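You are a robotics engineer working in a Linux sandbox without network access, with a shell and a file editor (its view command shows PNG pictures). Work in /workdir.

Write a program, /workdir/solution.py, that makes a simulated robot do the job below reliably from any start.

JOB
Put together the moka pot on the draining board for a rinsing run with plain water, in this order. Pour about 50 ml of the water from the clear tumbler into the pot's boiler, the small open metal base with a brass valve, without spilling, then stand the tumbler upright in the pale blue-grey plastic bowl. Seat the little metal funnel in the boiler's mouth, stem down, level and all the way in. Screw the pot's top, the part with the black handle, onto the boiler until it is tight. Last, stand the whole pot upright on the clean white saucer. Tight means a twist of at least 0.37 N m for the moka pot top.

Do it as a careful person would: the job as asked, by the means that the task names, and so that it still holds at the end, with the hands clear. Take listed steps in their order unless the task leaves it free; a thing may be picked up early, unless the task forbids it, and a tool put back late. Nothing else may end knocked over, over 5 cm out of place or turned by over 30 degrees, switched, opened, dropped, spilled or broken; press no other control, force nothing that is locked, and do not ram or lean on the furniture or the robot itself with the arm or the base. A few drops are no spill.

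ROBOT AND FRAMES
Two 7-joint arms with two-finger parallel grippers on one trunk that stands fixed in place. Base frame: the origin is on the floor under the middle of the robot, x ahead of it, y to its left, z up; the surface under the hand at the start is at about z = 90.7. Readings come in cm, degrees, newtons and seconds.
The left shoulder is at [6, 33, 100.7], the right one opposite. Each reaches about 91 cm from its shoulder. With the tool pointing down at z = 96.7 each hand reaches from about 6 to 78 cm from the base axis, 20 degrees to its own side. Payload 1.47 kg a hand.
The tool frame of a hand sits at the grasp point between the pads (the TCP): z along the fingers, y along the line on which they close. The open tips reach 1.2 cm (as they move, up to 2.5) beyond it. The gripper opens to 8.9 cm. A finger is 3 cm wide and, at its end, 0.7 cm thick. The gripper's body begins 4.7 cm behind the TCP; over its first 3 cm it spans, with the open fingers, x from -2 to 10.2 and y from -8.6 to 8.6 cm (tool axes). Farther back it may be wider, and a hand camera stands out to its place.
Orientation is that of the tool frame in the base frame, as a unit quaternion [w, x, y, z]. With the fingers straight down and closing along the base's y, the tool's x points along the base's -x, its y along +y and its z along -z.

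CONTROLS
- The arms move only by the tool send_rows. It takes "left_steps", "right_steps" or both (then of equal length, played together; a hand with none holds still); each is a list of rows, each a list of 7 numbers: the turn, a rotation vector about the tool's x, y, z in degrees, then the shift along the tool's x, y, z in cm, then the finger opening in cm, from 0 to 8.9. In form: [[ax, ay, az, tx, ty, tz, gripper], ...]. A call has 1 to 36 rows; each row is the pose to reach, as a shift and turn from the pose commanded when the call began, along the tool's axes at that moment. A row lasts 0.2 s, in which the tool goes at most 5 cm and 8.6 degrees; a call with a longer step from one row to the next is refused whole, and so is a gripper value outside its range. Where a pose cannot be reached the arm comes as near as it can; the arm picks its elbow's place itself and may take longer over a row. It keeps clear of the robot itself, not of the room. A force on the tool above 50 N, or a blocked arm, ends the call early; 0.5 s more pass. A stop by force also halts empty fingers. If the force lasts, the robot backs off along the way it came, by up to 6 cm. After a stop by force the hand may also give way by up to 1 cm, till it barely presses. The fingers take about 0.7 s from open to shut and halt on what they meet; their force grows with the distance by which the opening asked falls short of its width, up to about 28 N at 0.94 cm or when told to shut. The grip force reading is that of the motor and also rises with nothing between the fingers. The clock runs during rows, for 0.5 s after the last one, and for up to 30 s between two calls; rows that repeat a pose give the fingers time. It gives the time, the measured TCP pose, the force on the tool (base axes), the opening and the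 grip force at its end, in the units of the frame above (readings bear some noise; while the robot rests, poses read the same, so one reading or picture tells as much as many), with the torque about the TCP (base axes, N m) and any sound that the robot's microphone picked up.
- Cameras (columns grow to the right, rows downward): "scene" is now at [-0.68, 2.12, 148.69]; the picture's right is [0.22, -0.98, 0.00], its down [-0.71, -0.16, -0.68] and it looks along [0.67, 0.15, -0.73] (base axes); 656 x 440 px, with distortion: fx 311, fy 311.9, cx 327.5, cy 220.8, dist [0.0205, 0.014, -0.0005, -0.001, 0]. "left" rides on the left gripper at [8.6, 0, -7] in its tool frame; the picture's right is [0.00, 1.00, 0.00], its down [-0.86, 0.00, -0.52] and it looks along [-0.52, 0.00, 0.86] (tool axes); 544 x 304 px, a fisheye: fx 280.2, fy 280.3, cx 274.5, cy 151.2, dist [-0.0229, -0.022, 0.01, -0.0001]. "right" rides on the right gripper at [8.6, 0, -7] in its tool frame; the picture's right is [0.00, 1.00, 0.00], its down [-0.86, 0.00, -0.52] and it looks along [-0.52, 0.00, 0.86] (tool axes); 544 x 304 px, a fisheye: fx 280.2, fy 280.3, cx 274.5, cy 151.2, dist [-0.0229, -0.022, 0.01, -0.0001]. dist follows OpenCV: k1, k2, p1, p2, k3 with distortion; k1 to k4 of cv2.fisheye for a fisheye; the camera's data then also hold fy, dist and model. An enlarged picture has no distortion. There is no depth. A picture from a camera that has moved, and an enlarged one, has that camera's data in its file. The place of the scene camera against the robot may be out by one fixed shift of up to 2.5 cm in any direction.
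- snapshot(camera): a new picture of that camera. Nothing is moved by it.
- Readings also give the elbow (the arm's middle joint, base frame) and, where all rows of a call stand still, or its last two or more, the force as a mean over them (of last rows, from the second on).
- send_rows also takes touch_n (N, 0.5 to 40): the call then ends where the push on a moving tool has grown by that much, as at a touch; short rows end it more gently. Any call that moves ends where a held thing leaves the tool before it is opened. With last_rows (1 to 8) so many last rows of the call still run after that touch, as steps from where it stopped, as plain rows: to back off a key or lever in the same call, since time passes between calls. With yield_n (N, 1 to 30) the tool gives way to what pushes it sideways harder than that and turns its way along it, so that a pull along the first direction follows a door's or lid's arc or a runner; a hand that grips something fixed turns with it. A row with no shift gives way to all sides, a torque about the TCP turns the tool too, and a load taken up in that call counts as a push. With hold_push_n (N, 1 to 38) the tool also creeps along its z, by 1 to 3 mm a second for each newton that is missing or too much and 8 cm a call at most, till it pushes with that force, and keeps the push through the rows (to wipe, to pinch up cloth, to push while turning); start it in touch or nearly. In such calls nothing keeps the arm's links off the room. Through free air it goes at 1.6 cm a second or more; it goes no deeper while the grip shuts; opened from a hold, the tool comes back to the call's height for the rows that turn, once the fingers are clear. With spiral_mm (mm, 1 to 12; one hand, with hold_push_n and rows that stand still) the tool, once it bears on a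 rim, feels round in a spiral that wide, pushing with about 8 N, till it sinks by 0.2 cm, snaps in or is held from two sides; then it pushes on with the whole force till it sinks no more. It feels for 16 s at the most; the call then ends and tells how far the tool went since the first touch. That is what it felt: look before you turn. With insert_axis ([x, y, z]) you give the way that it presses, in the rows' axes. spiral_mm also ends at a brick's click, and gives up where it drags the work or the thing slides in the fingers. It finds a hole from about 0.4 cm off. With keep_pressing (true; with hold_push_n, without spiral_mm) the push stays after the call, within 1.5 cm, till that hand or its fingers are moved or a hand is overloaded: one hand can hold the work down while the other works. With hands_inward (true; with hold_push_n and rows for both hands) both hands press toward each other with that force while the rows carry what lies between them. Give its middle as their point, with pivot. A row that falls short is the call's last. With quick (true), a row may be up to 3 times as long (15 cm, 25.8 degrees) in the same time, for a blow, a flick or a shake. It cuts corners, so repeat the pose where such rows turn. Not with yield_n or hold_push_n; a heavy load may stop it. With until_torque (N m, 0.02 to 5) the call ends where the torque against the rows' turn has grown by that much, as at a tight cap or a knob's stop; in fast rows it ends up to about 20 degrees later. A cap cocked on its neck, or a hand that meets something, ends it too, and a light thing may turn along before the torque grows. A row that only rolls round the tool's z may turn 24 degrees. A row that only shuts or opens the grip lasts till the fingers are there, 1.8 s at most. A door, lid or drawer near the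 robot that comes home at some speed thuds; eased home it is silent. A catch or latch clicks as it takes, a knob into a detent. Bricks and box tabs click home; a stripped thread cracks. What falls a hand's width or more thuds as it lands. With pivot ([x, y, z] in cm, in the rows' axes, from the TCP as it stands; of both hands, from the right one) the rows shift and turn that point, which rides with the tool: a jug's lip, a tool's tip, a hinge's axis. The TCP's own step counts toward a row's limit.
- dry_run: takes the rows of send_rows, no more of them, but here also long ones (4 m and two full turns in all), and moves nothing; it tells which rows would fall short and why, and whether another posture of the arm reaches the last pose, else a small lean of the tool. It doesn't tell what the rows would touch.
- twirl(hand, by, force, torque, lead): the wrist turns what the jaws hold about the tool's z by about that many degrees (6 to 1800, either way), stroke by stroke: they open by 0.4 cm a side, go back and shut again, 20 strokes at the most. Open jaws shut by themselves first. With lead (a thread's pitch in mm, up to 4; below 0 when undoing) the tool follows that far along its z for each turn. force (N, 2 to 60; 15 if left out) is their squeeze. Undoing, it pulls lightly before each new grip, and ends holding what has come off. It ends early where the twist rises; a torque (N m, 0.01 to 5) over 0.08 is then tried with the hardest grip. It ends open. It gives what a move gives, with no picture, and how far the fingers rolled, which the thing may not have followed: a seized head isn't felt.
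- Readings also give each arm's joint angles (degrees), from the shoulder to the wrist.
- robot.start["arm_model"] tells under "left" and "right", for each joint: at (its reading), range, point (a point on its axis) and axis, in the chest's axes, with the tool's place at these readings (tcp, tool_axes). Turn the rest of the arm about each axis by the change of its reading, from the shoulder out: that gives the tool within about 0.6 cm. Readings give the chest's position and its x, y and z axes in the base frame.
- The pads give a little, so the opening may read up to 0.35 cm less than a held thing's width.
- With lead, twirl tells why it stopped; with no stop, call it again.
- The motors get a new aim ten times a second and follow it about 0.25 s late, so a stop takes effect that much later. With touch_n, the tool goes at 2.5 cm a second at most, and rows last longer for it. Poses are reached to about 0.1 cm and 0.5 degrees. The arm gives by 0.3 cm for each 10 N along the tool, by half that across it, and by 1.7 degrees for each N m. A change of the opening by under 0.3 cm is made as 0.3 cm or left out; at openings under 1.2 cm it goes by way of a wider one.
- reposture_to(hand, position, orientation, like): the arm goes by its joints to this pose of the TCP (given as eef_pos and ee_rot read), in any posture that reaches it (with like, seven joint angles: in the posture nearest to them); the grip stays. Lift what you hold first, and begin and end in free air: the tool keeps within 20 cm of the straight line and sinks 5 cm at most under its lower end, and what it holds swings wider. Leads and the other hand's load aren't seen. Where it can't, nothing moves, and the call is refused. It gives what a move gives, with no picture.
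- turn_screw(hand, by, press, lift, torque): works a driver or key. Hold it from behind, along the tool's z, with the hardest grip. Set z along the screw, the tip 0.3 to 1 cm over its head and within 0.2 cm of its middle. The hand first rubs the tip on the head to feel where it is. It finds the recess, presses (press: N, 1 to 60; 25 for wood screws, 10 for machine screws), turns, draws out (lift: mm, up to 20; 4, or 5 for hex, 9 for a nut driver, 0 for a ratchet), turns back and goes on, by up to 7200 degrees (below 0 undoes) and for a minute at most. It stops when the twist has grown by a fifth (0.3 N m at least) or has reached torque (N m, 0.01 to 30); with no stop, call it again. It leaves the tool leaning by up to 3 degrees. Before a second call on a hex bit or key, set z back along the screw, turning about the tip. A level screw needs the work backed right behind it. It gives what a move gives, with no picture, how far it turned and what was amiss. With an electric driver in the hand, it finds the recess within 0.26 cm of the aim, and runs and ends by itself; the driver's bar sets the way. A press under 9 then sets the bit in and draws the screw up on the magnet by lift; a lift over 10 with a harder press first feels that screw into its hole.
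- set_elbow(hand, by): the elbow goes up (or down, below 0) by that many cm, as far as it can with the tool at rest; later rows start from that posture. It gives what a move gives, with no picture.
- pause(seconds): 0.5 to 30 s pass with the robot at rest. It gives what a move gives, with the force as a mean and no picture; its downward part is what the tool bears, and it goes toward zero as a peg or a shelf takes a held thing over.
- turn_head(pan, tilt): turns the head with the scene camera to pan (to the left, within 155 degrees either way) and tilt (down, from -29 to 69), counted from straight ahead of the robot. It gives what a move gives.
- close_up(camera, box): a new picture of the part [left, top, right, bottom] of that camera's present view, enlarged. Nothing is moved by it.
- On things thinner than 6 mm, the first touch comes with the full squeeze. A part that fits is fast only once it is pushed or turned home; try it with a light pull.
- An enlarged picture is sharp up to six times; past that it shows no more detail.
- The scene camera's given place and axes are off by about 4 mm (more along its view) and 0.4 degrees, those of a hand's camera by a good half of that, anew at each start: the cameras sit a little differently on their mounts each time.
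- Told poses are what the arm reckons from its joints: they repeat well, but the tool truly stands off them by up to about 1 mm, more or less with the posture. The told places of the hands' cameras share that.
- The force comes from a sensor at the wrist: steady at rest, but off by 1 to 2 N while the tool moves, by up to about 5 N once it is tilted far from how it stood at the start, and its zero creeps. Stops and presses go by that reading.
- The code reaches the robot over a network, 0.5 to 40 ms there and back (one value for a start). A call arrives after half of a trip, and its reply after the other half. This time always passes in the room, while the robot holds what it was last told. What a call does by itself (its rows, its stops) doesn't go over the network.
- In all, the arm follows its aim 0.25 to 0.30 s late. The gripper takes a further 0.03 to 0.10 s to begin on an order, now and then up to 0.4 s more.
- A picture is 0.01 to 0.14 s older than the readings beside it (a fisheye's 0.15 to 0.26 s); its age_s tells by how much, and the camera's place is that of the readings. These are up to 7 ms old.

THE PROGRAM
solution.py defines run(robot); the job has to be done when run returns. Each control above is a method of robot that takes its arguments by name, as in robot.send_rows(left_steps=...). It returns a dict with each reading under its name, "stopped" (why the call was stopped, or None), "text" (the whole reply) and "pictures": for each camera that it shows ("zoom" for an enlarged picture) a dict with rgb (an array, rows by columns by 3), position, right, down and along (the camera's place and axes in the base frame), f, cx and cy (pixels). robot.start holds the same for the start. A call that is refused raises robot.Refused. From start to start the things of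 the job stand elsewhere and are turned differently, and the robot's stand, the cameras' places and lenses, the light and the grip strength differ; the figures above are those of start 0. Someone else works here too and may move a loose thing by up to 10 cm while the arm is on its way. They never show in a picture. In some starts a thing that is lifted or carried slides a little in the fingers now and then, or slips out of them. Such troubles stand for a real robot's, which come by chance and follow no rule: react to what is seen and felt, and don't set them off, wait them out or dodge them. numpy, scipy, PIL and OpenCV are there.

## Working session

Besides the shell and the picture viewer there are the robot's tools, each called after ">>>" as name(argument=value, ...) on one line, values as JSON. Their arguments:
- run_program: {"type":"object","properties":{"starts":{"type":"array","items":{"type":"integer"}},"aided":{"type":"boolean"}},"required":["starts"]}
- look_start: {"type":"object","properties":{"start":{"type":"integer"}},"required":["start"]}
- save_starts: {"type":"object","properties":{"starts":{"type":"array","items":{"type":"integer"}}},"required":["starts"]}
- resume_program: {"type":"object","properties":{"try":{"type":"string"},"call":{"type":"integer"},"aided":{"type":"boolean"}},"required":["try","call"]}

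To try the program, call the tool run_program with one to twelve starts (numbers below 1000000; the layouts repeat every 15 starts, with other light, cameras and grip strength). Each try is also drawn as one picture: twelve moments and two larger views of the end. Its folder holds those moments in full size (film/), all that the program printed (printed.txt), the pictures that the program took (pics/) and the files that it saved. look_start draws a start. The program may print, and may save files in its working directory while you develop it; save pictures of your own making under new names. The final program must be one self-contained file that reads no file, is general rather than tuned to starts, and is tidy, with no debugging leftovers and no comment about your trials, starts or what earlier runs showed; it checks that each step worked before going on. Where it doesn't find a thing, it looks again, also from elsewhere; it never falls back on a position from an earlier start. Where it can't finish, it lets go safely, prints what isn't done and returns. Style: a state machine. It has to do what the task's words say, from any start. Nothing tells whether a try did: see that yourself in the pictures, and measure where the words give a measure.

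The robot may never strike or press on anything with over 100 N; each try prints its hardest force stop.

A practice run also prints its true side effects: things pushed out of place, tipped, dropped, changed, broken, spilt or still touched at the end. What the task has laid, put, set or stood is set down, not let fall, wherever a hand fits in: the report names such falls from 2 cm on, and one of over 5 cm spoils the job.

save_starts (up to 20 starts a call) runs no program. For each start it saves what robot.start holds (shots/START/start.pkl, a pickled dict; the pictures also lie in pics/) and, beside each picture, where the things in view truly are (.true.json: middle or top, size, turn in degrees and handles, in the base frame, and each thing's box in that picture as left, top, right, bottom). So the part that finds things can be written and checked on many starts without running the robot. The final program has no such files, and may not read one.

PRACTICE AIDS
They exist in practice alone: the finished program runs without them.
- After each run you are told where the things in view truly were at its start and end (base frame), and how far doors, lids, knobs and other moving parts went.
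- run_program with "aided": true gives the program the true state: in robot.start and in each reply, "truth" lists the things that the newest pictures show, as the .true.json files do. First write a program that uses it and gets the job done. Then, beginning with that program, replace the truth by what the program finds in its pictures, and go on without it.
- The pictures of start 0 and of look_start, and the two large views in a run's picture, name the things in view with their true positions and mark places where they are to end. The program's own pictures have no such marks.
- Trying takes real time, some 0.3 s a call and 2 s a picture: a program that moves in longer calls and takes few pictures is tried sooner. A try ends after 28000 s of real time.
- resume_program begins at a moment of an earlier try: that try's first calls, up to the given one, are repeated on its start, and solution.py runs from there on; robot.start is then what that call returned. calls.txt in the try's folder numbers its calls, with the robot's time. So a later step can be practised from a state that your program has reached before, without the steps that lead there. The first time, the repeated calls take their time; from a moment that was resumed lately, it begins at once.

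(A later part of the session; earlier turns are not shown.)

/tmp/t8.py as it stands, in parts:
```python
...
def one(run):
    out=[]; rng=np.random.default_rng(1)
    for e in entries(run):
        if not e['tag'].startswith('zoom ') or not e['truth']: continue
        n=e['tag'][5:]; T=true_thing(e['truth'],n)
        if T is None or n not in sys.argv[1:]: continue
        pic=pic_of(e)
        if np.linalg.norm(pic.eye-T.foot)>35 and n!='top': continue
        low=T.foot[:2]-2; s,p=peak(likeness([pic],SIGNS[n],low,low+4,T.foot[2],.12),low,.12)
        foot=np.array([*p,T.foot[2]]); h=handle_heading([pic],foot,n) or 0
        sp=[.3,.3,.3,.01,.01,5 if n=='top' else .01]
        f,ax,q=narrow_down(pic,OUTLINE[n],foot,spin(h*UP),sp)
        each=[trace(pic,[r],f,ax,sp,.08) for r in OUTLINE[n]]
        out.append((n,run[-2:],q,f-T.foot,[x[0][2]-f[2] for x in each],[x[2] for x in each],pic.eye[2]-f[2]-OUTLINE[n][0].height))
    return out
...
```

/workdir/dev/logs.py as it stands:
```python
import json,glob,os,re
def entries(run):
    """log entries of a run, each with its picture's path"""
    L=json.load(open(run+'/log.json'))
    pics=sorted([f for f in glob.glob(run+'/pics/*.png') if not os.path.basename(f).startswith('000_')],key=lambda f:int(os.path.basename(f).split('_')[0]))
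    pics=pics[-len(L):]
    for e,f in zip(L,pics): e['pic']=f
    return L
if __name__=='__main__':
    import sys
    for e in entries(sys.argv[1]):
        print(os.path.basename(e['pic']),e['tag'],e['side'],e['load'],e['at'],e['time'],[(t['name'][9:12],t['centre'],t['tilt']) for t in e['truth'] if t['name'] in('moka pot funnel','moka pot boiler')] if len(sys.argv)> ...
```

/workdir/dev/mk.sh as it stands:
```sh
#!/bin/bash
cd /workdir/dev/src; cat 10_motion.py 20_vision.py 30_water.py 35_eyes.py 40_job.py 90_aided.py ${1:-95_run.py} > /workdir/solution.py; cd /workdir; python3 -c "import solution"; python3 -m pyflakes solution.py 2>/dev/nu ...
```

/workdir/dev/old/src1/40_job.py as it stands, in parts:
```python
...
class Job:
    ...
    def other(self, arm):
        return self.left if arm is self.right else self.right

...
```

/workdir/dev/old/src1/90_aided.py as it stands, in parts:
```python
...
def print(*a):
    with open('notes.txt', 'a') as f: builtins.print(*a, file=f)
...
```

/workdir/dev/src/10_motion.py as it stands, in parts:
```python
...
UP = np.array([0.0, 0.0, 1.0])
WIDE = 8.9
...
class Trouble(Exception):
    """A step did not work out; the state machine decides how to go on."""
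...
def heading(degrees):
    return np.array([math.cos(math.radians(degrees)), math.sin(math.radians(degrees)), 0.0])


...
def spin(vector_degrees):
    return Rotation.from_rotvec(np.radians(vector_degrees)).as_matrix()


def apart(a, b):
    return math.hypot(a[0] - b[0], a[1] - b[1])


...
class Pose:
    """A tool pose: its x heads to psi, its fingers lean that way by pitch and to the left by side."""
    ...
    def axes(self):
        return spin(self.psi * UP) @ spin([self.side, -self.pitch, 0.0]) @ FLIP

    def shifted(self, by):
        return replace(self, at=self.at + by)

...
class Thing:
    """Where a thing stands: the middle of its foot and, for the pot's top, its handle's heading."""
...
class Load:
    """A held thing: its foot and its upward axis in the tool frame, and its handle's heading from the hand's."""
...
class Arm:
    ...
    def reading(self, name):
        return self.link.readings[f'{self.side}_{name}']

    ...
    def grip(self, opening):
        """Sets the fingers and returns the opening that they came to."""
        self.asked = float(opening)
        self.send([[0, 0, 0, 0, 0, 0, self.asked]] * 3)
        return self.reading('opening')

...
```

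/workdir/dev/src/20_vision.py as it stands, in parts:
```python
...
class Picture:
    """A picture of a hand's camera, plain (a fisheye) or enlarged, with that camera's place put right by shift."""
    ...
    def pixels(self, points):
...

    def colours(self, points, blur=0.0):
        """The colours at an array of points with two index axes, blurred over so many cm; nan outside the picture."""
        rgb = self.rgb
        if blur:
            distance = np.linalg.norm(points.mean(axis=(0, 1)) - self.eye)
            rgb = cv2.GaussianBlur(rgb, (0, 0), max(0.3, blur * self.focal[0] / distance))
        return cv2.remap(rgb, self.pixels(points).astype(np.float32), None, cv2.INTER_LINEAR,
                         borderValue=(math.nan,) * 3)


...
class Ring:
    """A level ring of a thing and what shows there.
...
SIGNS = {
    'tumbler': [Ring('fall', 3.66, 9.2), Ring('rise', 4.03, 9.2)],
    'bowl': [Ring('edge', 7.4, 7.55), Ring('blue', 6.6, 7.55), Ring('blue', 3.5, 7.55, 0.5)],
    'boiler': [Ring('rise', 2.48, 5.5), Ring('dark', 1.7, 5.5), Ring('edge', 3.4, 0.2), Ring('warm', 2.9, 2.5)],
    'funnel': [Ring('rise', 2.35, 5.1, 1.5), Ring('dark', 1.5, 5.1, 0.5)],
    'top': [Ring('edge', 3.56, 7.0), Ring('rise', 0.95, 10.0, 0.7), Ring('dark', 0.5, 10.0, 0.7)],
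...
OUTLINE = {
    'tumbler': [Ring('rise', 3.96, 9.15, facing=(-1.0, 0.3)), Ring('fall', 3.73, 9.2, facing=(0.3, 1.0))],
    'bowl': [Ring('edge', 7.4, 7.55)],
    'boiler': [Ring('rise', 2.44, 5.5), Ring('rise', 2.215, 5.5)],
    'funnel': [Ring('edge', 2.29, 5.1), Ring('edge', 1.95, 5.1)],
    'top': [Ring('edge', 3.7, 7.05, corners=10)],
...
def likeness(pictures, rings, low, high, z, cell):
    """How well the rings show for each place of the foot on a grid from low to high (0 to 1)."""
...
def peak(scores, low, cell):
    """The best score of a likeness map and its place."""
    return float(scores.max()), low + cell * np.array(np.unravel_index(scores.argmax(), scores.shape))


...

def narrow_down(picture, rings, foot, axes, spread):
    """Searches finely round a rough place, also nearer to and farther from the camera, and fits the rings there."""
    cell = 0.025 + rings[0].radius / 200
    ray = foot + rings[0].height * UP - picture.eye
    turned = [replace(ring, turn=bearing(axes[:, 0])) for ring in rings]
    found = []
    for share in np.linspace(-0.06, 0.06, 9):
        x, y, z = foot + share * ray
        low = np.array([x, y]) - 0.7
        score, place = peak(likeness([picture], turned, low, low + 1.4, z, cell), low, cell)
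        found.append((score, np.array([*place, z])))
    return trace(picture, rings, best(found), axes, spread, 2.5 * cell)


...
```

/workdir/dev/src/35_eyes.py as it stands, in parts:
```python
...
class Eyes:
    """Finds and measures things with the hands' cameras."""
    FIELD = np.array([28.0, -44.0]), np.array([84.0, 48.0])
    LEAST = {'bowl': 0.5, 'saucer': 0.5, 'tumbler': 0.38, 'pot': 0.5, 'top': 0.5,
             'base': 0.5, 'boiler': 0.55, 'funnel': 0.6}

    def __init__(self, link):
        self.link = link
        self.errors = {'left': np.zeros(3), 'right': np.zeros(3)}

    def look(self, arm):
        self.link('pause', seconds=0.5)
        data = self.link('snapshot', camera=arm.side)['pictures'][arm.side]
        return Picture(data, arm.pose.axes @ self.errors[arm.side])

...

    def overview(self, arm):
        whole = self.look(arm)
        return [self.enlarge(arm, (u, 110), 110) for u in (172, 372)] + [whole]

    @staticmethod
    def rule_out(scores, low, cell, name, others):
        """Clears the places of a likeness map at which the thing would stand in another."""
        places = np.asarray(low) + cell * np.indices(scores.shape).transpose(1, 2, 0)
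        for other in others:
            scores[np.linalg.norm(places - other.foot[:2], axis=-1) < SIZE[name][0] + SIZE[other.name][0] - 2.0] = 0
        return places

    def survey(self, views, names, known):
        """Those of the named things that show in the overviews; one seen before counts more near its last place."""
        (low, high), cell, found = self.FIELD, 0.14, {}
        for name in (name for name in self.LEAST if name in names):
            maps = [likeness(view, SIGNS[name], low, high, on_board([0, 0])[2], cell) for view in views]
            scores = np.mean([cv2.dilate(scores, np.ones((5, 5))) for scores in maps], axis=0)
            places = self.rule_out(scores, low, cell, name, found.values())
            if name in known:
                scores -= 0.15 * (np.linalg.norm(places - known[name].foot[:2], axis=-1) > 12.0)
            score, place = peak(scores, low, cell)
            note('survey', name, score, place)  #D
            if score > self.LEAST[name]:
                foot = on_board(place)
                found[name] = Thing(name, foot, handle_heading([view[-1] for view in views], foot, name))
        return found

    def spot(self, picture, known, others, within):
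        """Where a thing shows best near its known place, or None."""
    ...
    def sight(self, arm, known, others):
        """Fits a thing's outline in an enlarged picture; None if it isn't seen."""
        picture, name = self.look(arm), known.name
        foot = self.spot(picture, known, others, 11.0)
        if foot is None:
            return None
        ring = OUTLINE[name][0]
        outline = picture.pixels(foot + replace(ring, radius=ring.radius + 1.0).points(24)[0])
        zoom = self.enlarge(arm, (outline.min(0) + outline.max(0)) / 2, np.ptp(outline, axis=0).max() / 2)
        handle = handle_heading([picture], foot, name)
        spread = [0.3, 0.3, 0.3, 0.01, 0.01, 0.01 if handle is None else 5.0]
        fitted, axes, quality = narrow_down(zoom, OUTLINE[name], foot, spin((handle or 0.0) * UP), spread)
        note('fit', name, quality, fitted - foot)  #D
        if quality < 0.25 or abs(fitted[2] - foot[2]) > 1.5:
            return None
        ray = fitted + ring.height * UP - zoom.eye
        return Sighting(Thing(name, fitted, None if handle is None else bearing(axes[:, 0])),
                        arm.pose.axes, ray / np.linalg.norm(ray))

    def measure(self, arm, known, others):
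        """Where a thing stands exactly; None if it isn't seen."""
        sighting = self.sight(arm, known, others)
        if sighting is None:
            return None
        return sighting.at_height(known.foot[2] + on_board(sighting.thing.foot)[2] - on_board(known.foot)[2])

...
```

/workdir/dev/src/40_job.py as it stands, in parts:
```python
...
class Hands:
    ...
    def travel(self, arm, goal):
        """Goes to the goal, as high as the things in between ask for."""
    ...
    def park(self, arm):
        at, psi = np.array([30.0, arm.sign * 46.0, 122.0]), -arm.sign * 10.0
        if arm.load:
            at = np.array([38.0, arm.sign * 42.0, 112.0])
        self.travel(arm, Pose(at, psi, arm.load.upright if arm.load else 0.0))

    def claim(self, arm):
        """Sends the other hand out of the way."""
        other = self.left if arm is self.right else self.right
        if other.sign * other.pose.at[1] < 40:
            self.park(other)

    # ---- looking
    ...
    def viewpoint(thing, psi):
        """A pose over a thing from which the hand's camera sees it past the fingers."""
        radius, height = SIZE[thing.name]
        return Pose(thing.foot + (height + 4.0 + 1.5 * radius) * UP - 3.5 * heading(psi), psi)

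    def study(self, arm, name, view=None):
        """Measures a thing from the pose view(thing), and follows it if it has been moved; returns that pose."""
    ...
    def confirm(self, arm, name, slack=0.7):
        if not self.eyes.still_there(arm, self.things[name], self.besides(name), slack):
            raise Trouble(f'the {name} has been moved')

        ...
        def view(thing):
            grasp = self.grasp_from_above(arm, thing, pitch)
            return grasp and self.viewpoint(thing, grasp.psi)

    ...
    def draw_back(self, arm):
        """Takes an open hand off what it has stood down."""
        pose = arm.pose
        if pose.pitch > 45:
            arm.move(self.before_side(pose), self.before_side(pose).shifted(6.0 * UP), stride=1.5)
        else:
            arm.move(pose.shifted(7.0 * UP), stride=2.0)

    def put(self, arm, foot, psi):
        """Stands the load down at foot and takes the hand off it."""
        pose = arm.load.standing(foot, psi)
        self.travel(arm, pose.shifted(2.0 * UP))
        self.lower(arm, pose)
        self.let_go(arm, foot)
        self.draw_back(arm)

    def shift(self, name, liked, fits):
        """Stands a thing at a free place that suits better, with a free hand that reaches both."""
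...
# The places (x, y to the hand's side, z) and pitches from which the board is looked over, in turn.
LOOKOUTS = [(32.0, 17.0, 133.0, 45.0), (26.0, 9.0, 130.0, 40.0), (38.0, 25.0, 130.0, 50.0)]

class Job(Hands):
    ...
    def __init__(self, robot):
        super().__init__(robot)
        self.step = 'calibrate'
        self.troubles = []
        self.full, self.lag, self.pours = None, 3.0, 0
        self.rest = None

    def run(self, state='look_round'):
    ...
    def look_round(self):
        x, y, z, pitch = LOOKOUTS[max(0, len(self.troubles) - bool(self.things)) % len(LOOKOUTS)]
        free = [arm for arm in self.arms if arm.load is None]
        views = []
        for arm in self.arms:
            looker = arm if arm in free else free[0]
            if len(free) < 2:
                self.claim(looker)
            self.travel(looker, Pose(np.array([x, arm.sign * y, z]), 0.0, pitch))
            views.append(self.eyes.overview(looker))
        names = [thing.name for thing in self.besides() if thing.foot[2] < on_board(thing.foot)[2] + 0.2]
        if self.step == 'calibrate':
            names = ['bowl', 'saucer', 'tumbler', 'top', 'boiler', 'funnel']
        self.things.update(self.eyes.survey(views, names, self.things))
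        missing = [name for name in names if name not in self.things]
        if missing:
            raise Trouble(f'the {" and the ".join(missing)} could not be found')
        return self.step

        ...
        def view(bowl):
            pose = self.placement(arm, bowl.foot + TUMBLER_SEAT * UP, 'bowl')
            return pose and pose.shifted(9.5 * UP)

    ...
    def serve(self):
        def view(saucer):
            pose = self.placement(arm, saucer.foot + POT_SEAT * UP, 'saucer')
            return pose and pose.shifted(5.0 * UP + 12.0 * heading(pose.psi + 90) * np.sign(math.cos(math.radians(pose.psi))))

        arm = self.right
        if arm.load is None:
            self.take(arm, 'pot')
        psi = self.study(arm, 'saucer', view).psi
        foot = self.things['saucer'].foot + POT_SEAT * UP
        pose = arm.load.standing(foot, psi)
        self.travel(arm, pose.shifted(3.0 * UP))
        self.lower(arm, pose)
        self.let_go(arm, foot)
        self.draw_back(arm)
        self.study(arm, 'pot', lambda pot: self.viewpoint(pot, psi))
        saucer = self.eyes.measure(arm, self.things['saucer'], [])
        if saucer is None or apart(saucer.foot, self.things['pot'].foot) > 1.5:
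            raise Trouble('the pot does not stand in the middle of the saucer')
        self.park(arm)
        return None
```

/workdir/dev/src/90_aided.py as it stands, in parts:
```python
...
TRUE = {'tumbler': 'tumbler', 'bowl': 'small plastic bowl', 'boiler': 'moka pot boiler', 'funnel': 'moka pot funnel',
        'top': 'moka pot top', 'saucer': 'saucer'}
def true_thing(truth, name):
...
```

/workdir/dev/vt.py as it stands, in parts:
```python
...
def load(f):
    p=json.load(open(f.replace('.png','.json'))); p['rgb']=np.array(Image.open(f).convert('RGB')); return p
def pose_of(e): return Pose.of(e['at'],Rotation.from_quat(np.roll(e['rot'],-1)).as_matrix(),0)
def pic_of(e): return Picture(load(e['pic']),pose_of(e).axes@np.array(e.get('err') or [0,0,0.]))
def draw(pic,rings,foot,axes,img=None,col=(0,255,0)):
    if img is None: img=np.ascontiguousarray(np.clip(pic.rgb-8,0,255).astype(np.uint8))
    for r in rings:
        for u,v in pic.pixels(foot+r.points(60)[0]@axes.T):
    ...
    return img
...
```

View /tmp/m.png

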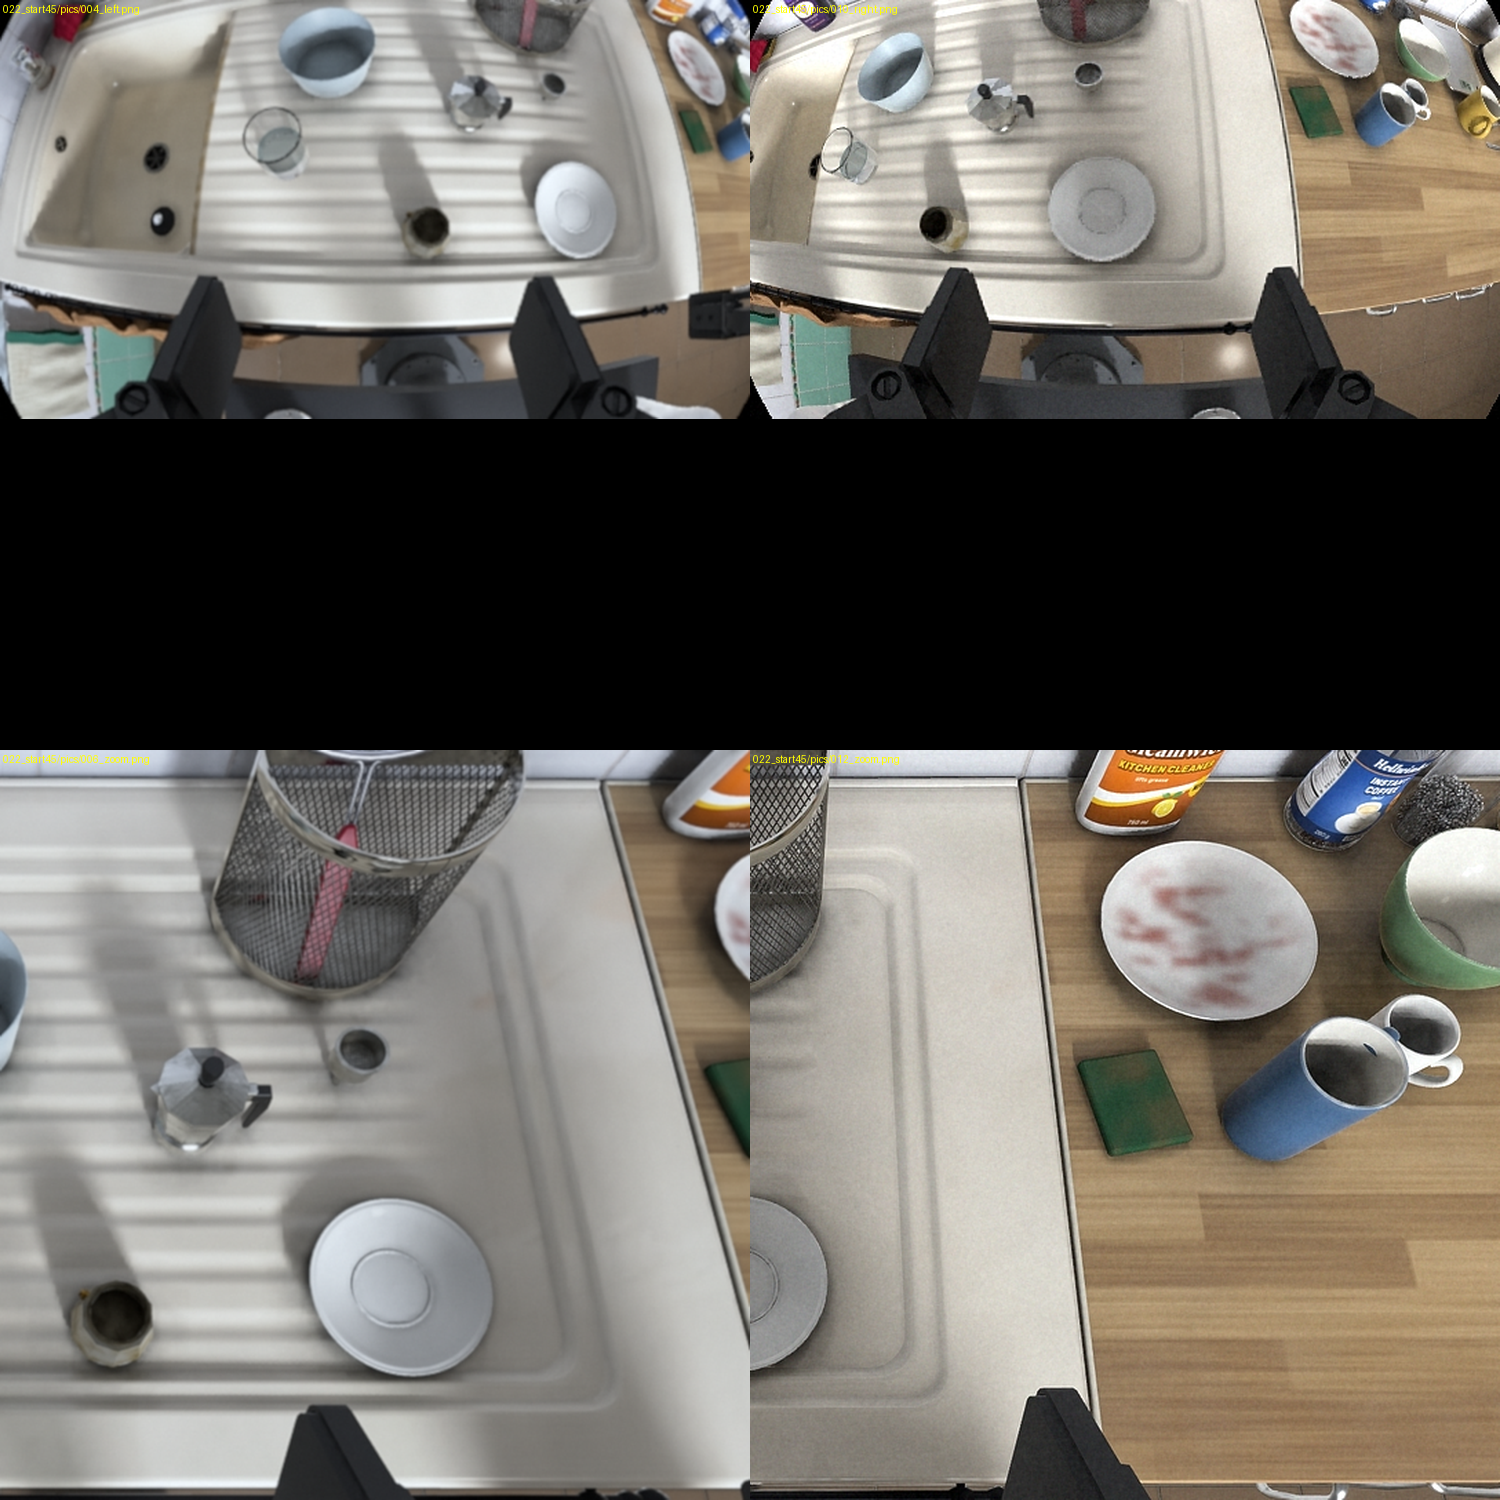

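```bash
cd /workdir; python3 - <<'E'
p='/workdir/dev/src/20_vision.py'; s=open(p).read()
s=s.replace('''    def colours(self, points, blur=0.0):''','''    def hide(self, corners):
        """Blanks the part of the picture that a convex body covers."""
        hull = cv2.convexHull(np.clip(self.pixels(corners), -5000, 5000).astype(np.int32))
        cv2.fillConvexPoly(self.rgb, hull, (math.nan,) * 3)

    def colours(self, points, blur=0.0):''')
open(p,'w').write(s)
p='/workdir/dev/src/35_eyes.py'; s=open(p).read()
a=s.index('    def look(self'); b=s.index('    def overview')
s=s[:a]+'''    def develop(self, arm, data):
        """The picture with the camera's place put right and the hand's own fingers blanked."""
        pose, half = arm.pose, arm.reading('opening') / 2
        picture = Picture(data, pose.axes @ self.errors[arm.side])
        tip = 2.8 - 1.3 * (2 * half / WIDE) ** 3
        for side in (-1, 1):
            corners = [(x, side * (half + y), z) for x in (-1.8, 1.8)
                       for y, z in ((-0.2, tip), (1.0, tip), (-0.2, -4.0), (3.5, -4.0), (1.9, -1.0))]
            picture.hide(pose.at + np.array(corners) @ pose.axes.T)
        return picture

    def look(self, arm):
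        self.link('pause', seconds=0.5)
        return self.develop(arm, self.link('snapshot', camera=arm.side)['pictures'][arm.side])

    def enlarge(self, arm, middle, half):
        half = float(np.clip(half, 45, 150))
        u, v = np.clip(middle, half, [543 - half, 303 - half]).tolist()
        reply = self.link('close_up', camera=arm.side, box=[u - half, v - half, u + half, v + half])
        return self.develop(arm, reply['pictures']['zoom'])

'''+s[b:]
s=s.replace("np.array([28.0, -44.0]), np.array([84.0, 48.0])","np.array([31.0, -42.0]), np.array([83.0, 47.0])")
open(p,'w').write(s)
p='/workdir/dev/vt.py'; s=open(p).read()
s=s.replace("def pic_of(e): return Picture(load(e['pic']),pose_of(e).axes@np.array(e.get('err') or [0,0,0.]))",
"""def arm_of(e): return type('A',(),dict(pose=pose_of(e),side=e['side'],reading=lambda k:e['opening'],load=e.get('load') and isinstance(e['load'],list) and Load(e['load'][0],np.array(e['load'][1]),np.array(e['load'][2]),e['opening'],e['load'][3])))
def pic_of(e):
    E=Eyes(None); E.errors[e['side']]=np.array(e.get('err') or [0,0,0.]); return E.develop(arm_of(e),load(e['pic']))""")
open(p,'w').write(s)
E
cat > /tmp/t9.py <<'E'
exec(open('/workdir/dev/vt.py').read())
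L=entries('runs/019_start0'); E=[entries('runs/022_start45')[0],entries('runs/022_start45')[2]]+[e for e in L if e['tag'] in('locate boiler','locate top')][:4]
ims=[]
for e in E:
    p=pic_of(e); im=load(e['pic'])['rgb'].copy(); im[np.isnan(p.rgb[...,0]),0]=200; ims.append(cv2.resize(im,(544,304)))
Image.fromarray(np.vstack([np.hstack(ims[:3]),np.hstack(ims[3:6])])).save('/tmp/m.png')
E
python3 /tmp/t9.py
cat > /tmp/t2.py <<'E'
exec(open('/workdir/dev/vt.py').read())
from multiprocessing import Pool
import pickle
(low,high),cell=Eyes.FIELD,.14
VAR=eval(open('/tmp/var.py').read())
def surveys(run):
    L=entries(run); S=[e for e in L if e['tag'].startswith('survey')][:6]
    return [[pic_of(e) for e in (S[k+1],S[k+2],S[k])] for k in (0,3)],[t for e in L[:8] for t in e['truth'] or []]
def one(run):
    views,truth=surveys(run); T={n:true_thing(truth,n) for n in TRUE}; out=[]
    for n,rings in VAR:
        if T[n] is None: out.append((1,0,run[-2:],'')); continue
        m=np.mean([cv2.dilate(likeness(v,rings,low,high,90.57,cell),np.ones((5,5))) for v in views],0)
        order=[k for k in Eyes.LEAST if k in TRUE]
        pl=Eyes.rule_out(m,low,cell,n,[T[k] for k in order[:order.index(n)] if T[k]])
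        near=np.linalg.norm(pl-T[n].foot[:2],axis=-1)<2.5
        s,p=peak(m*~near,low,cell); out.append((float(m[near].max()),s,run[-2:],'%d,%d'%tuple(p)))
    return out
runs=sorted(glob.glob('runs/02[0-9]_*')+glob.glob('runs/03[0-9]_*'))
runs=[r for r in runs if os.path.exists(r+'/log.json') and entries(r)[0]['tag'].startswith('survey')]
with Pool(2) as pool: R=pool.map(one,runs[-int(sys.argv[1]):] if len(sys.argv)>1 else runs)
for k,(n,rings) in enumerate(VAR):
    X=[r[k] for r in R]; X.sort(key=lambda x:x[0]-x[1])
    print(n,k,'true',np.percentile([x[0] for x in X],[0,20,50]),'false',np.percentile([x[1] for x in X],[50,100]),['%s:%.2f/%.2f@%s'%(x[2],x[0],x[1],x[3]) for x in X[:3]])
E
cat > /tmp/var.py <<'E'
[('funnel',SIGNS['funnel']),
('funnel',[Ring('edge', 2.3, 5.1), Ring('rise', 1.95, 5.1, .7), Ring('dark', 1.5, 5.1, .7)]),
('funnel',[Ring('edge', 2.3, 5.1), Ring('rise', 2.0, 5.1, 1), Ring('dark', 1.5, 5.1, .3)]),
('funnel',[Ring('rise', 2.3, 5.1), Ring('rise', 1.9, 5.1, 1), Ring('dark', 1.5, 5.1, .5)]),
('funnel',[Ring('rise', 2.3, 5.1,.5),Ring('edge', 2.3, 5.1,.5), Ring('rise', 1.9, 5.1, 1), Ring('dark', 1.5, 5.1, .5)]),
]
E
time python3 /tmp/t2.py
```

```text
funnel 0 true [0.32 0.76 0.9 ] false [0.6  0.68] ['16:0.32/0.59@41,46', '31:0.41/0.57@76,-15', '26:0.55/0.60@81,-12']
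funnel 1 true [0.3  0.78 0.91] false [0.55 0.61] ['16:0.30/0.54@41,46', '31:0.41/0.46@41,46', '26:0.55/0.51@45,46']
funnel 2 true [0.29 0.76 0.9 ] false [0.51 0.55] ['16:0.29/0.50@41,46', '31:0.39/0.44@41,46', '26:0.53/0.47@45,46']
funnel 3 true [0.32 0.78 0.94] false [0.56 0.59] ['16:0.32/0.53@41,46', '31:0.41/0.49@76,-16', '26:0.57/0.54@80,-16']
funnel 4 true [0.3  0.78 0.92] false [0.54 0.58] ['16:0.30/0.52@41,46', '31:0.40/0.44@42,46', '26:0.55/0.49@45,46']
real	0m35.750s
user	1m1.360s
sys	0m6.983s
```

View /tmp/m.png

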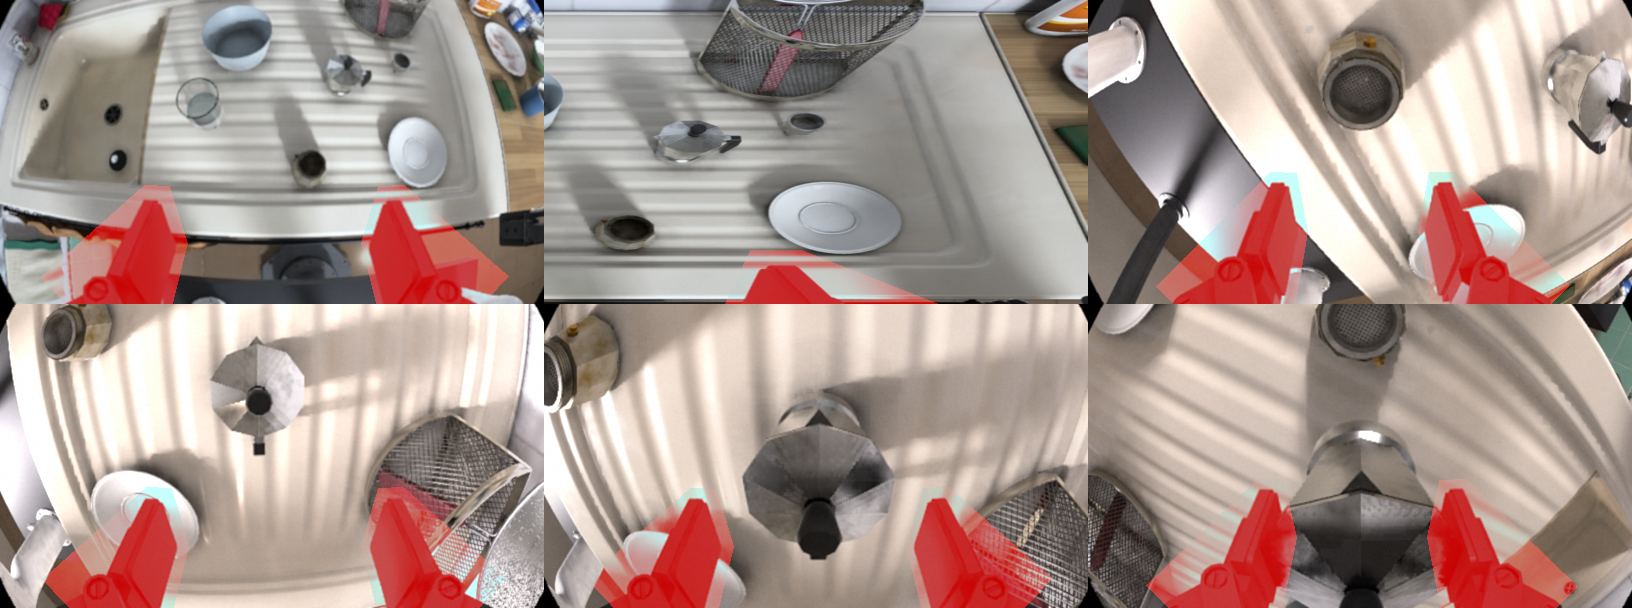

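```bash
cd /workdir; python3 - <<'E'
p='/workdir/dev/src/35_eyes.py'; s=open(p).read()
s=s.replace('''        whole = self.look(arm)
        return [self.enlarge(arm, (u, 110), 110) for u in (172, 372)] + [whole]
''','''        """Pictures of all that the camera sees: enlarged, plain, and with the fingers shut to see behind them."""
        arm.grip(0.0)
        behind = self.look(arm)
        arm.grip(WIDE)
        whole = self.look(arm)
        return [self.enlarge(arm, (u, 110), 110) for u in (172, 372)] + [whole, behind]
''')
s=s.replace("[view[-1] for view in views]","[view[2] for view in views]")
s=s.replace("tip = 2.8 - 1.3 *","tip = 2.7 - 1.3 *").replace("for x in (-1.8, 1.8)","for x in (-1.65, 1.65)")
open(p,'w').write(s)
p='/workdir/dev/src/20_vision.py'; s=open(p).read()
s=s.replace("'funnel': [Ring('rise', 2.35, 5.1, 1.5), Ring('dark', 1.5, 5.1, 0.5)]","'funnel': [Ring('rise', 2.3, 5.1, 0.5), Ring('edge', 2.3, 5.1, 0.5), Ring('rise', 1.9, 5.1),\n               Ring('dark', 1.5, 5.1, 0.5)]")
open(p,'w').write(s)
p='/workdir/dev/src/40_job.py'; s=open(p).read()
s=s.replace("""        at, psi = np.array([30.0, arm.sign * 46.0, 122.0]), -arm.sign * 10.0
        if arm.load:
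            at = np.array([38.0, arm.sign * 42.0, 112.0])
        self.travel(arm, Pose(at, psi, arm.load.upright if arm.load else 0.0))
""","""        at = np.array([34.0, arm.sign * 48.0, 114.0] if arm.load else [30.0, arm.sign * 50.0, 122.0])
        if apart(arm.pose.at, at) > 1.0:
            self.travel(arm, Pose(at, -arm.sign * 10.0, arm.load.upright if arm.load else 0.0))
""")
s=s.replace("""        other = self.left if arm is self.right else self.right
        if other.sign * other.pose.at[1] < 40:
            self.park(other)
""","""        self.park(self.left if arm is self.right else self.right)
""")
s=s.replace("""                self.draw_back(arm)
        return 'look_round'""","""                self.draw_back(arm)
            self.park(arm)
        return 'look_round'""")
s=s.replace("""            if len(free) < 2:
                self.claim(looker)
""","")
s=s.replace("[(32.0, 17.0, 133.0, 45.0), (26.0, 9.0, 130.0, 40.0), (38.0, 25.0, 130.0, 50.0)]","[(37.0, 17.0, 130.0, 46.0), (44.0, 24.0, 126.0, 36.0), (36.0, 14.0, 122.0, 52.0)]")
open(p,'w').write(s)
E
cat > /tmp/var.py <<'E'
[(n,SIGNS[n]) for n in TRUE]
E
python3 /tmp/t2.py 1; dev/mk.sh
```

```text
tumbler 0 true [0.93 0.93 0.93] false [0.29 0.29] ['45:0.93/0.29@73,-9']
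bowl 1 true [0.94 0.94 0.94] false [0.61 0.61] ['45:0.94/0.61@68,23']
boiler 2 true [0.84 0.84 0.84] false [0.46 0.46] ['45:0.84/0.46@81,-12']
funnel 3 true [0.78 0.78 0.78] false [0.49 0.49] ['45:0.78/0.49@72,-7']
top 4 true [0.78 0.78 0.78] false [0.56 0.56] ['45:0.78/0.56@41,9']
saucer 5 true [0.81 0.81 0.81] false [0.43 0.43] ['45:0.81/0.43@44,-11']
```

>>> run_program(starts=[45], aided=true)

```text
start 45: the program ran to its end; ended at 481 s after 367 calls; force stops 0; side effects: none; picture: runs/023_start45/film.png
truly, at the start (base frame, cm): tumbler middle [54.1, 30.7, 95.0], turned -146.0 degrees; moka pot boiler middle [42.8, 10.3, 93.3], turned 144.0 degrees; moka pot funnel middle [65.7, -11.3, 93.2], turned -2.0 degrees; moka boiler top [42.8, 10.2, 90.9], turned 144.0 degrees; saucer middle [45.9, -13.5, 91.7], turned -151.0 degrees; moka pot lid middle [61.0, 3.1, 98.3], turned to -0.0 degrees (shut 0.0, open 110.0); thirteenth curtain ring middle [28.2, 38.8, 83.7], slid to -0.0 (shut 0.0, open 55.2); moka pot top middle [61.0, 1.8, 94.0], turned -90.0 degrees
truly, at the end (base frame, cm): tumbler middle [70.5, 24.6, 95.4], turned 170.0 degrees; moka pot boiler middle [45.8, -13.5, 94.1], turned -6.0 degrees; moka boiler top [45.8, -13.5, 91.7], turned -6.0 degrees; saucer middle [45.9, -13.5, 91.7], turned -151.0 degrees; mug middle [61.5, -61.5, 96.7], turned -55.0 degrees; eighth curtain ring middle [28.2, 68.4, 83.9], slid to -0.0 (shut 0.0, open 29.5); worn scouring pad middle [62.2, -48.5, 92.6]; moka pot lid middle [45.8, -13.4, 103.5], turned to -0.0 degrees (shut 0.0, open 110.0); seventh curtain ring middle [28.2, 73.6, 83.9], slid to -0.0 (shut 0.0, open 25.2)
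truly, parts that move: moka pot lid turns from 0 (shut) to 110 (open) degrees: -0 at the start, -0 to -0 on the way, -0 at the end; thirteenth curtain ring slides from 0 (shut) to 552 (open) mm: -0 at the start, -0 to -0 on the way, -0 at the end; eleventh curtain ring slides from 0 (shut) to 471 (open) mm: -0 at the start, -0 to -0 on the way, -0 at the end; twelfth curtain ring slides from 0 (shut) to 509 (open) mm: 0 at the start, 0 to 0 on the way, 0 at the end; tenth curtain ring slides from 0 (shut) to 397 (open) mm: -0 at the start, -0 to -0 on the way, -0 at the end; ninth curtain ring slides from 0 (shut) to 348 (open) mm: 0 at the start, 0 to 0 on the way, 0 at the end; eighth curtain ring slides from 0 (shut) to 295 (open) mm: -0 at the start, -0 to -0 on the way, -0 at the end; seventh curtain ring slides from 0 (shut) to 252 (open) mm: -0 at the start, -0 to -0 on the way, -0 at the end
```

```bash
cd /workdir; grep -v "^survey" runs/023_start45/notes.txt | cut -c1-150 | awk '/^spot/{s=$0; next} /^fit/{f=$0; next} /^MEASURE/{split(s,a," "); split(f,b," "); print $0, "s",a[3],"q",b[3],"dz",b[6]; next} {print}'
```

```text
== look_round 0.00
== calibrate 23.50
calibrated right [-0.04 0.30 -0.01]
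calibrated left [-0.09 0.11 0.33]
== clear_way 60.70
MEASURE boiler left [-0.01 -0.05 -0.06] None  s 0.83 q 0.85 dz -0.13]
== take_tumbler 66.60
MEASURE tumbler left [0.03 0.07 -0.06] None  s 0.91 q 0.86 dz -0.04]
HAND lifted tumbler [0.07 -0.05 0.01] tilt 1 expected 0 w 7.44 t 88.00 call 65
== pour 88.00
held 0.72 [0.01 -0.05 0.21] [-0.00 0.00 -0.00] [3.92 0.23 0.76 3.90]
HAND ready tumbler [0.11 -0.08 0.06] tilt 48 expected 49 w 7.44 t 106.80 call 77
HAND poured tumbler [0.10 -0.02 0.07] tilt 49 expected 49 w 7.44 t 115.80 call 81
held 0.72 [0.05 -0.06 0.29] [-0.00 0.00 -0.00] [2.44 0.17 0.89 2.40]
POUR -60 full 98.7 first 48.8 last 70.9 poured 54.7 lag 1.7 None
== pour 123.50
held 0.72 [0.05 -0.07 0.29] [-0.00 0.00 -0.01] [2.44 0.17 0.90 2.40]
== stow_tumbler 126.20
HAND lowering tumbler [0.01 -0.05 -0.16] tilt 2 expected 0 w 7.36 t 138.00 call 97
lower tumbler 0.09
MEASURE bowl left [0.02 0.05 -0.11] None  s 0.79 q 0.61 dz -0.41]
MEASURE tumbler left [0.01 0.00 -0.06] None  s 0.93 q 0.61 dz -0.22]
HAND lifted tumbler [0.08 0.05 -0.06] tilt 0 expected 0 w 7.93 t 163.40 call 119
MEASURE bowl left [0.14 -0.06 -0.04] None  s 0.80 q 0.55 dz -0.41]
HAND lowering tumbler [0.01 -0.05 -0.00] tilt 0 expected 0 w 7.93 t 173.40 call 127
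lower tumbler 0.14
MEASURE tumbler left [-0.04 0.03 -0.14] None  s 0.62 q 0.72 dz 0.12]
MEASURE bowl left [0.02 0.04 -0.12] None  s 0.68 q 0.65 dz -0.33]
== take_funnel 185.00
MEASURE funnel right [0.02 0.07 -0.02] None  s 0.97 q 0.95 dz -0.01]
HAND lifted funnel [-0.08 0.03 -0.04] tilt 1 expected 0 w 4.63 t 207.50 call 158
== seat_funnel 207.50
MEASURE boiler right [0.12 -0.06 -0.06] None  s 0.86 q 0.47 dz 0.66]
HAND over mouth funnel [0.01 0.07 -0.02] tilt 1 expected 0 w 4.63 t 216.70 call 165
  poke [0.00 0.00 0.00] [-0.02 0.04 1.81]
     press [-0.04 0.05 1.80] [-0.05 -0.09 2.02]
  poke [0.00 -0.06 0.00] [0.07 -0.07 1.85]
     press [0.04 -0.04 1.83] [-0.36 -0.17 2.07]
  poke [-0.08 -0.08 0.00] [-0.03 -0.09 1.81]
     press [-0.04 -0.06 1.80] [-0.24 -0.31 2.20]
  poke [-0.12 -0.14 0.00] [-0.16 -0.14 1.78]
     press [-0.16 -0.11 1.75] [0.07 0.20 2.27]
  poke [-0.16 0.00 0.00] [-0.14 -0.05 1.74]
     press [-0.14 -0.04 1.39] [0.00 0.06 0.26]
funnel down [-0.12 -0.05 0.40]
MEASURE base right [0.04 -0.06 -0.06] None  s 0.72 q 0.97 dz 0.06]
flange [-0.02 -0.03 0.01]
== take_top 262.20
MEASURE top right [-0.01 -0.06 -0.01] 0.31  s 0.85 q 0.98 dz -0.04]
HAND lifted top [0.03 0.06 -0.05] tilt 0 expected 0 w 6.97 t 277.60 call 215
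== set_top 277.60
MEASURE base right [0.01 -0.05 -0.06] None  s 0.68 q 0.97 dz 0.12]
HAND over base top [0.06 -0.03 0.01] tilt 1 expected 1 w 6.97 t 289.60 call 222
top short [0.05 0.01 0.39]
== run_thread 296.70
stroke 0 None [0.08 -0.00 10.83] 0.04 [1.10 -1.40 9.60]
stroke 0 None [0.04 0.11 10.73] 0.05 [-0.20 -0.90 11.00]
stroke 0 None [0.29 0.10 10.67] 0.08 [2.60 0.10 9.40]
HAND stroke top [0.07 -0.00 -0.06] tilt 0 expected 0 w 6.97 t 305.40 call 228
regrip 6.97
stroke 1 None [0.30 0.10 10.47] 0.06 [-0.40 -3.70 12.00]
stroke 1 None [0.50 0.03 10.41] 0.07 [0.60 -3.40 11.50]
stroke 1 None [0.42 0.14 10.38] 0.09 [0.60 -1.50 10.60]
HAND stroke top [0.09 -0.07 -0.17] tilt 0 expected 0 w 6.97 t 327.20 call 240
regrip 6.97
stroke 2 None [0.56 0.27 10.57] 0.17 [1.10 -1.00 12.50]
stroke 2 None [0.65 0.10 10.57] 0.11 [2.40 -2.50 11.80]
stroke 2 None [0.40 0.33 10.49] 0.12 [-0.70 -0.60 11.90]
HAND stroke top [0.02 -0.08 -0.16] tilt 0 expected 1 w 6.97 t 347.80 call 251
boiler weight 1.50
== tighten 353.90
HAND pot up top [-0.03 -0.00 -0.09] tilt 1 expected 0 w 6.97 t 363.40 call 261
TWIST 6.84 7:0.37 10:0.43 12:0.50 15:0.58
== serve 388.40
MEASURE saucer right [0.00 -0.08 -0.03] None  s 0.75 q 0.78 dz -0.14]
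HAND lowering top [0.00 -0.01 -0.10] tilt 1 expected 0 w 6.97 t 398.60 call 289
lower pot -0.09
MEASURE pot right [0.03 0.04 0.09] 0.30  s 0.79 q 0.87 dz -0.14]
MEASURE saucer right None None FAILED s 0.49 q 0.87 dz -0.14]
TROUBLE the pot does not stand in the middle of the saucer
== recover 409.80
== look_round 414.20
== serve 431.40
MEASURE pot right [0.03 0.03 0.09] 0.28  s 0.88 q 0.93 dz -0.11]
HAND lifted top [0.05 -0.02 0.08] tilt 0 expected 0 w 6.97 t 454.60 call 343
MEASURE saucer right [-0.08 0.05 -0.03] None  s 0.78 q 0.94 dz -0.18]
HAND lowering top [0.06 0.02 0.12] tilt 0 expected 0 w 6.97 t 463.70 call 352
lower pot 0.00
MEASURE pot right [-0.00 0.06 0.09] 0.19  s 0.88 q 0.98 dz -0.12]
MEASURE saucer right [0.25 -0.15 -0.03] None  s 0.52 q 0.42 dz -1.28]
```

```bash
cd /workdir; cat > /tmp/t7.py <<'E'
exec(open('/workdir/dev/vt.py').read())
ims=[]; n=sys.argv[1]
for run in sys.argv[2:]:
  L=entries(run)
  for k,e in enumerate(L):
    if e['tag']=='sight '+n and e['kind']=='close_up':
        T=true_thing(L[k-1]['truth'],n); pic=pic_of(e); foot=Eyes(None).spot(pic_of(L[k-1]),Thing(n,np.array(e['known'])),[],3.)
        if foot is None: continue
        f,ax,q=narrow_down(pic,OUTLINE[n],foot,np.eye(3),[.3,.3,.3,.01,.01,.01])
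        img=np.ascontiguousarray((255*(load(e['pic'])['rgb']/255)**.6).astype(np.uint8))
        draw(pic,OUTLINE[n],f,ax,img); ims.append(cv2.resize(img,(520,520))); print(e['pic'],'%.2f'%q,f-T.foot)
ims=ims[-6:]; ims+=[ims[0]*0]*(-len(ims)%3)
Image.fromarray(np.vstack([np.hstack(ims[k:k+3]) for k in range(0,len(ims),3)])).save('/tmp/m.png')
E
python3 /tmp/t7.py boiler runs/023_start45
```

```text
runs/023_start45/pics/055_zoom.png 0.85 [-0.04 -0.03 -0.19]
runs/023_start45/pics/191_zoom.png 0.47 [0.21 0.11 0.6 ]
```

View /tmp/m.png

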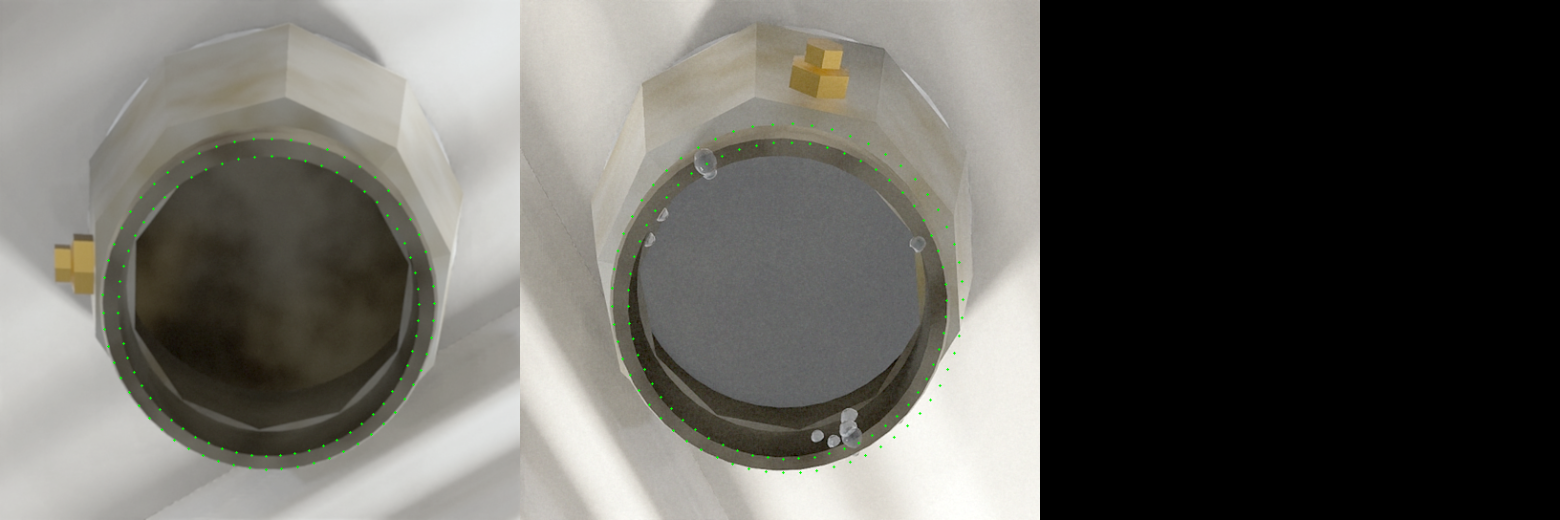

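```bash
cd /workdir; python3 - <<'E'
p='/workdir/dev/src/20_vision.py'; s=open(p).read()
s=s.replace("Ring('rise', 2.215, 5.5)]","Ring('edge', 2.215, 5.5, 0.6)]").replace("'bowl': [Ring('edge', 7.4, 7.55)],","'bowl': [Ring('edge', 7.3, 7.55)],")
s=s.replace("def narrow_down(picture, rings, foot, axes, spread):\n    \"\"\"Searches finely round a rough place, also nearer to and farther from the camera, and fits the rings there.\"\"\"",
"def narrow_down(picture, rings, foot, axes, spread, leeway):\n    \"\"\"Searches finely round a rough place, nearer and farther by the share leeway too, and fits the rings there.\"\"\"")
s=s.replace("np.linspace(-0.06, 0.06, 9)","np.arange(-leeway, leeway + 0.001, 0.015)")
open(p,'w').write(s)
p='/workdir/dev/src/35_eyes.py'; s=open(p).read()
s=s.replace("""        fitted, axes, quality = narrow_down(zoom, OUTLINE[name], foot, spin((handle or 0.0) * UP), spread)""",
"""        leeway = 0.015 if self.errors[arm.side].any() else 0.075
        fitted, axes, quality = narrow_down(zoom, OUTLINE[name], foot, spin((handle or 0.0) * UP), spread, leeway)""")
s=s.replace("'saucer': 0.5, 'tumbler'","'saucer': 0.42, 'tumbler'")
open(p,'w').write(s)
p='/workdir/dev/src/40_job.py'; s=open(p).read()
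s=s.replace("self.full, self.lag, self.pours = None, 3.0, 0\n        self.rest = None","self.full, self.lag, self.pours = None, 2.0, 0")
s=s.replace("""        self.study(arm, 'pot', lambda pot: self.viewpoint(pot, psi))
        saucer = self.eyes.measure(arm, self.things['saucer'], [])
        if saucer is None or apart(saucer.foot, self.things['pot'].foot) > 1.5:
            raise Trouble('the pot does not stand in the middle of the saucer')
""","""        self.study(arm, 'pot', lambda pot: self.viewpoint(pot, psi).shifted(3.0 * UP + 2.5 * heading(psi)))
        self.confirm(arm, 'saucer', 1.2)
        if apart(self.things['saucer'].foot, self.things['pot'].foot) > 1.5:
            raise Trouble('the pot does not stand in the middle of the saucer')
""")
open(p,'w').write(s)
E
sed -i 's/\[.3,.3,.3,.01,.01,.01\])/[.3,.3,.3,.01,.01,.01],.015)/' /tmp/t7.py; python3 /tmp/t7.py boiler runs/023_start45; sed -i 's/spin(h\*UP),sp)/spin(h*UP),sp,.06)/' /tmp/t8.py;  python3 /tmp/t8.py boiler; dev/mk.sh
```

```text
runs/023_start45/pics/055_zoom.png 0.89 [-0.04 -0.03 -0.19]
runs/023_start45/pics/191_zoom.png 0.89 [-0.02 -0.1  -0.15]
boiler 35 q [0.29 0.59 0.91] dz rings [ 0. -0.] q rings [0.93 0.88] z 0.14210544795826893
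t0:0.87/0.10@16 t0:0.91/0.15@16 t0:0.93/0.02@16 t0:0.93/-0.03@16 t0:0.90/0.15@16 t0:0.29/0.77@15 t0:0.33/0.94@15 t0:0.38/0.48@16 t0:0.41/0.96@15 31:0.89/0.05@16 31:0.90/0.06@16 32:0.90/-0.17@16 32:0.95/-0.11@12 33:0.91/0.20@16 33:0.92/0.25@16 34:0.89/-0.11@16 34:0.90/-0.08@16 35:0.90/0.35@16 35:0.90/0.36@16 36:0.95/0.36@16 36:0.96/0.37@16 38:0.95/-0.30@16 38:0.93/-0.25@16 40:0.89/0.21@16 40:0.88/0.22@16 42:0.91/-0.17@16 42:0.93/-0.09@16 43:0.89/0.56@16 43:0.90/0.54@16 43:0.95/-0.14@16 43:0.92/-0.15@16 44:0.91/0.10@16 44:0.91/0.15@16 44:0.96/-0.38@17 44:0.97/-0.36@13
4.214200735092163
```

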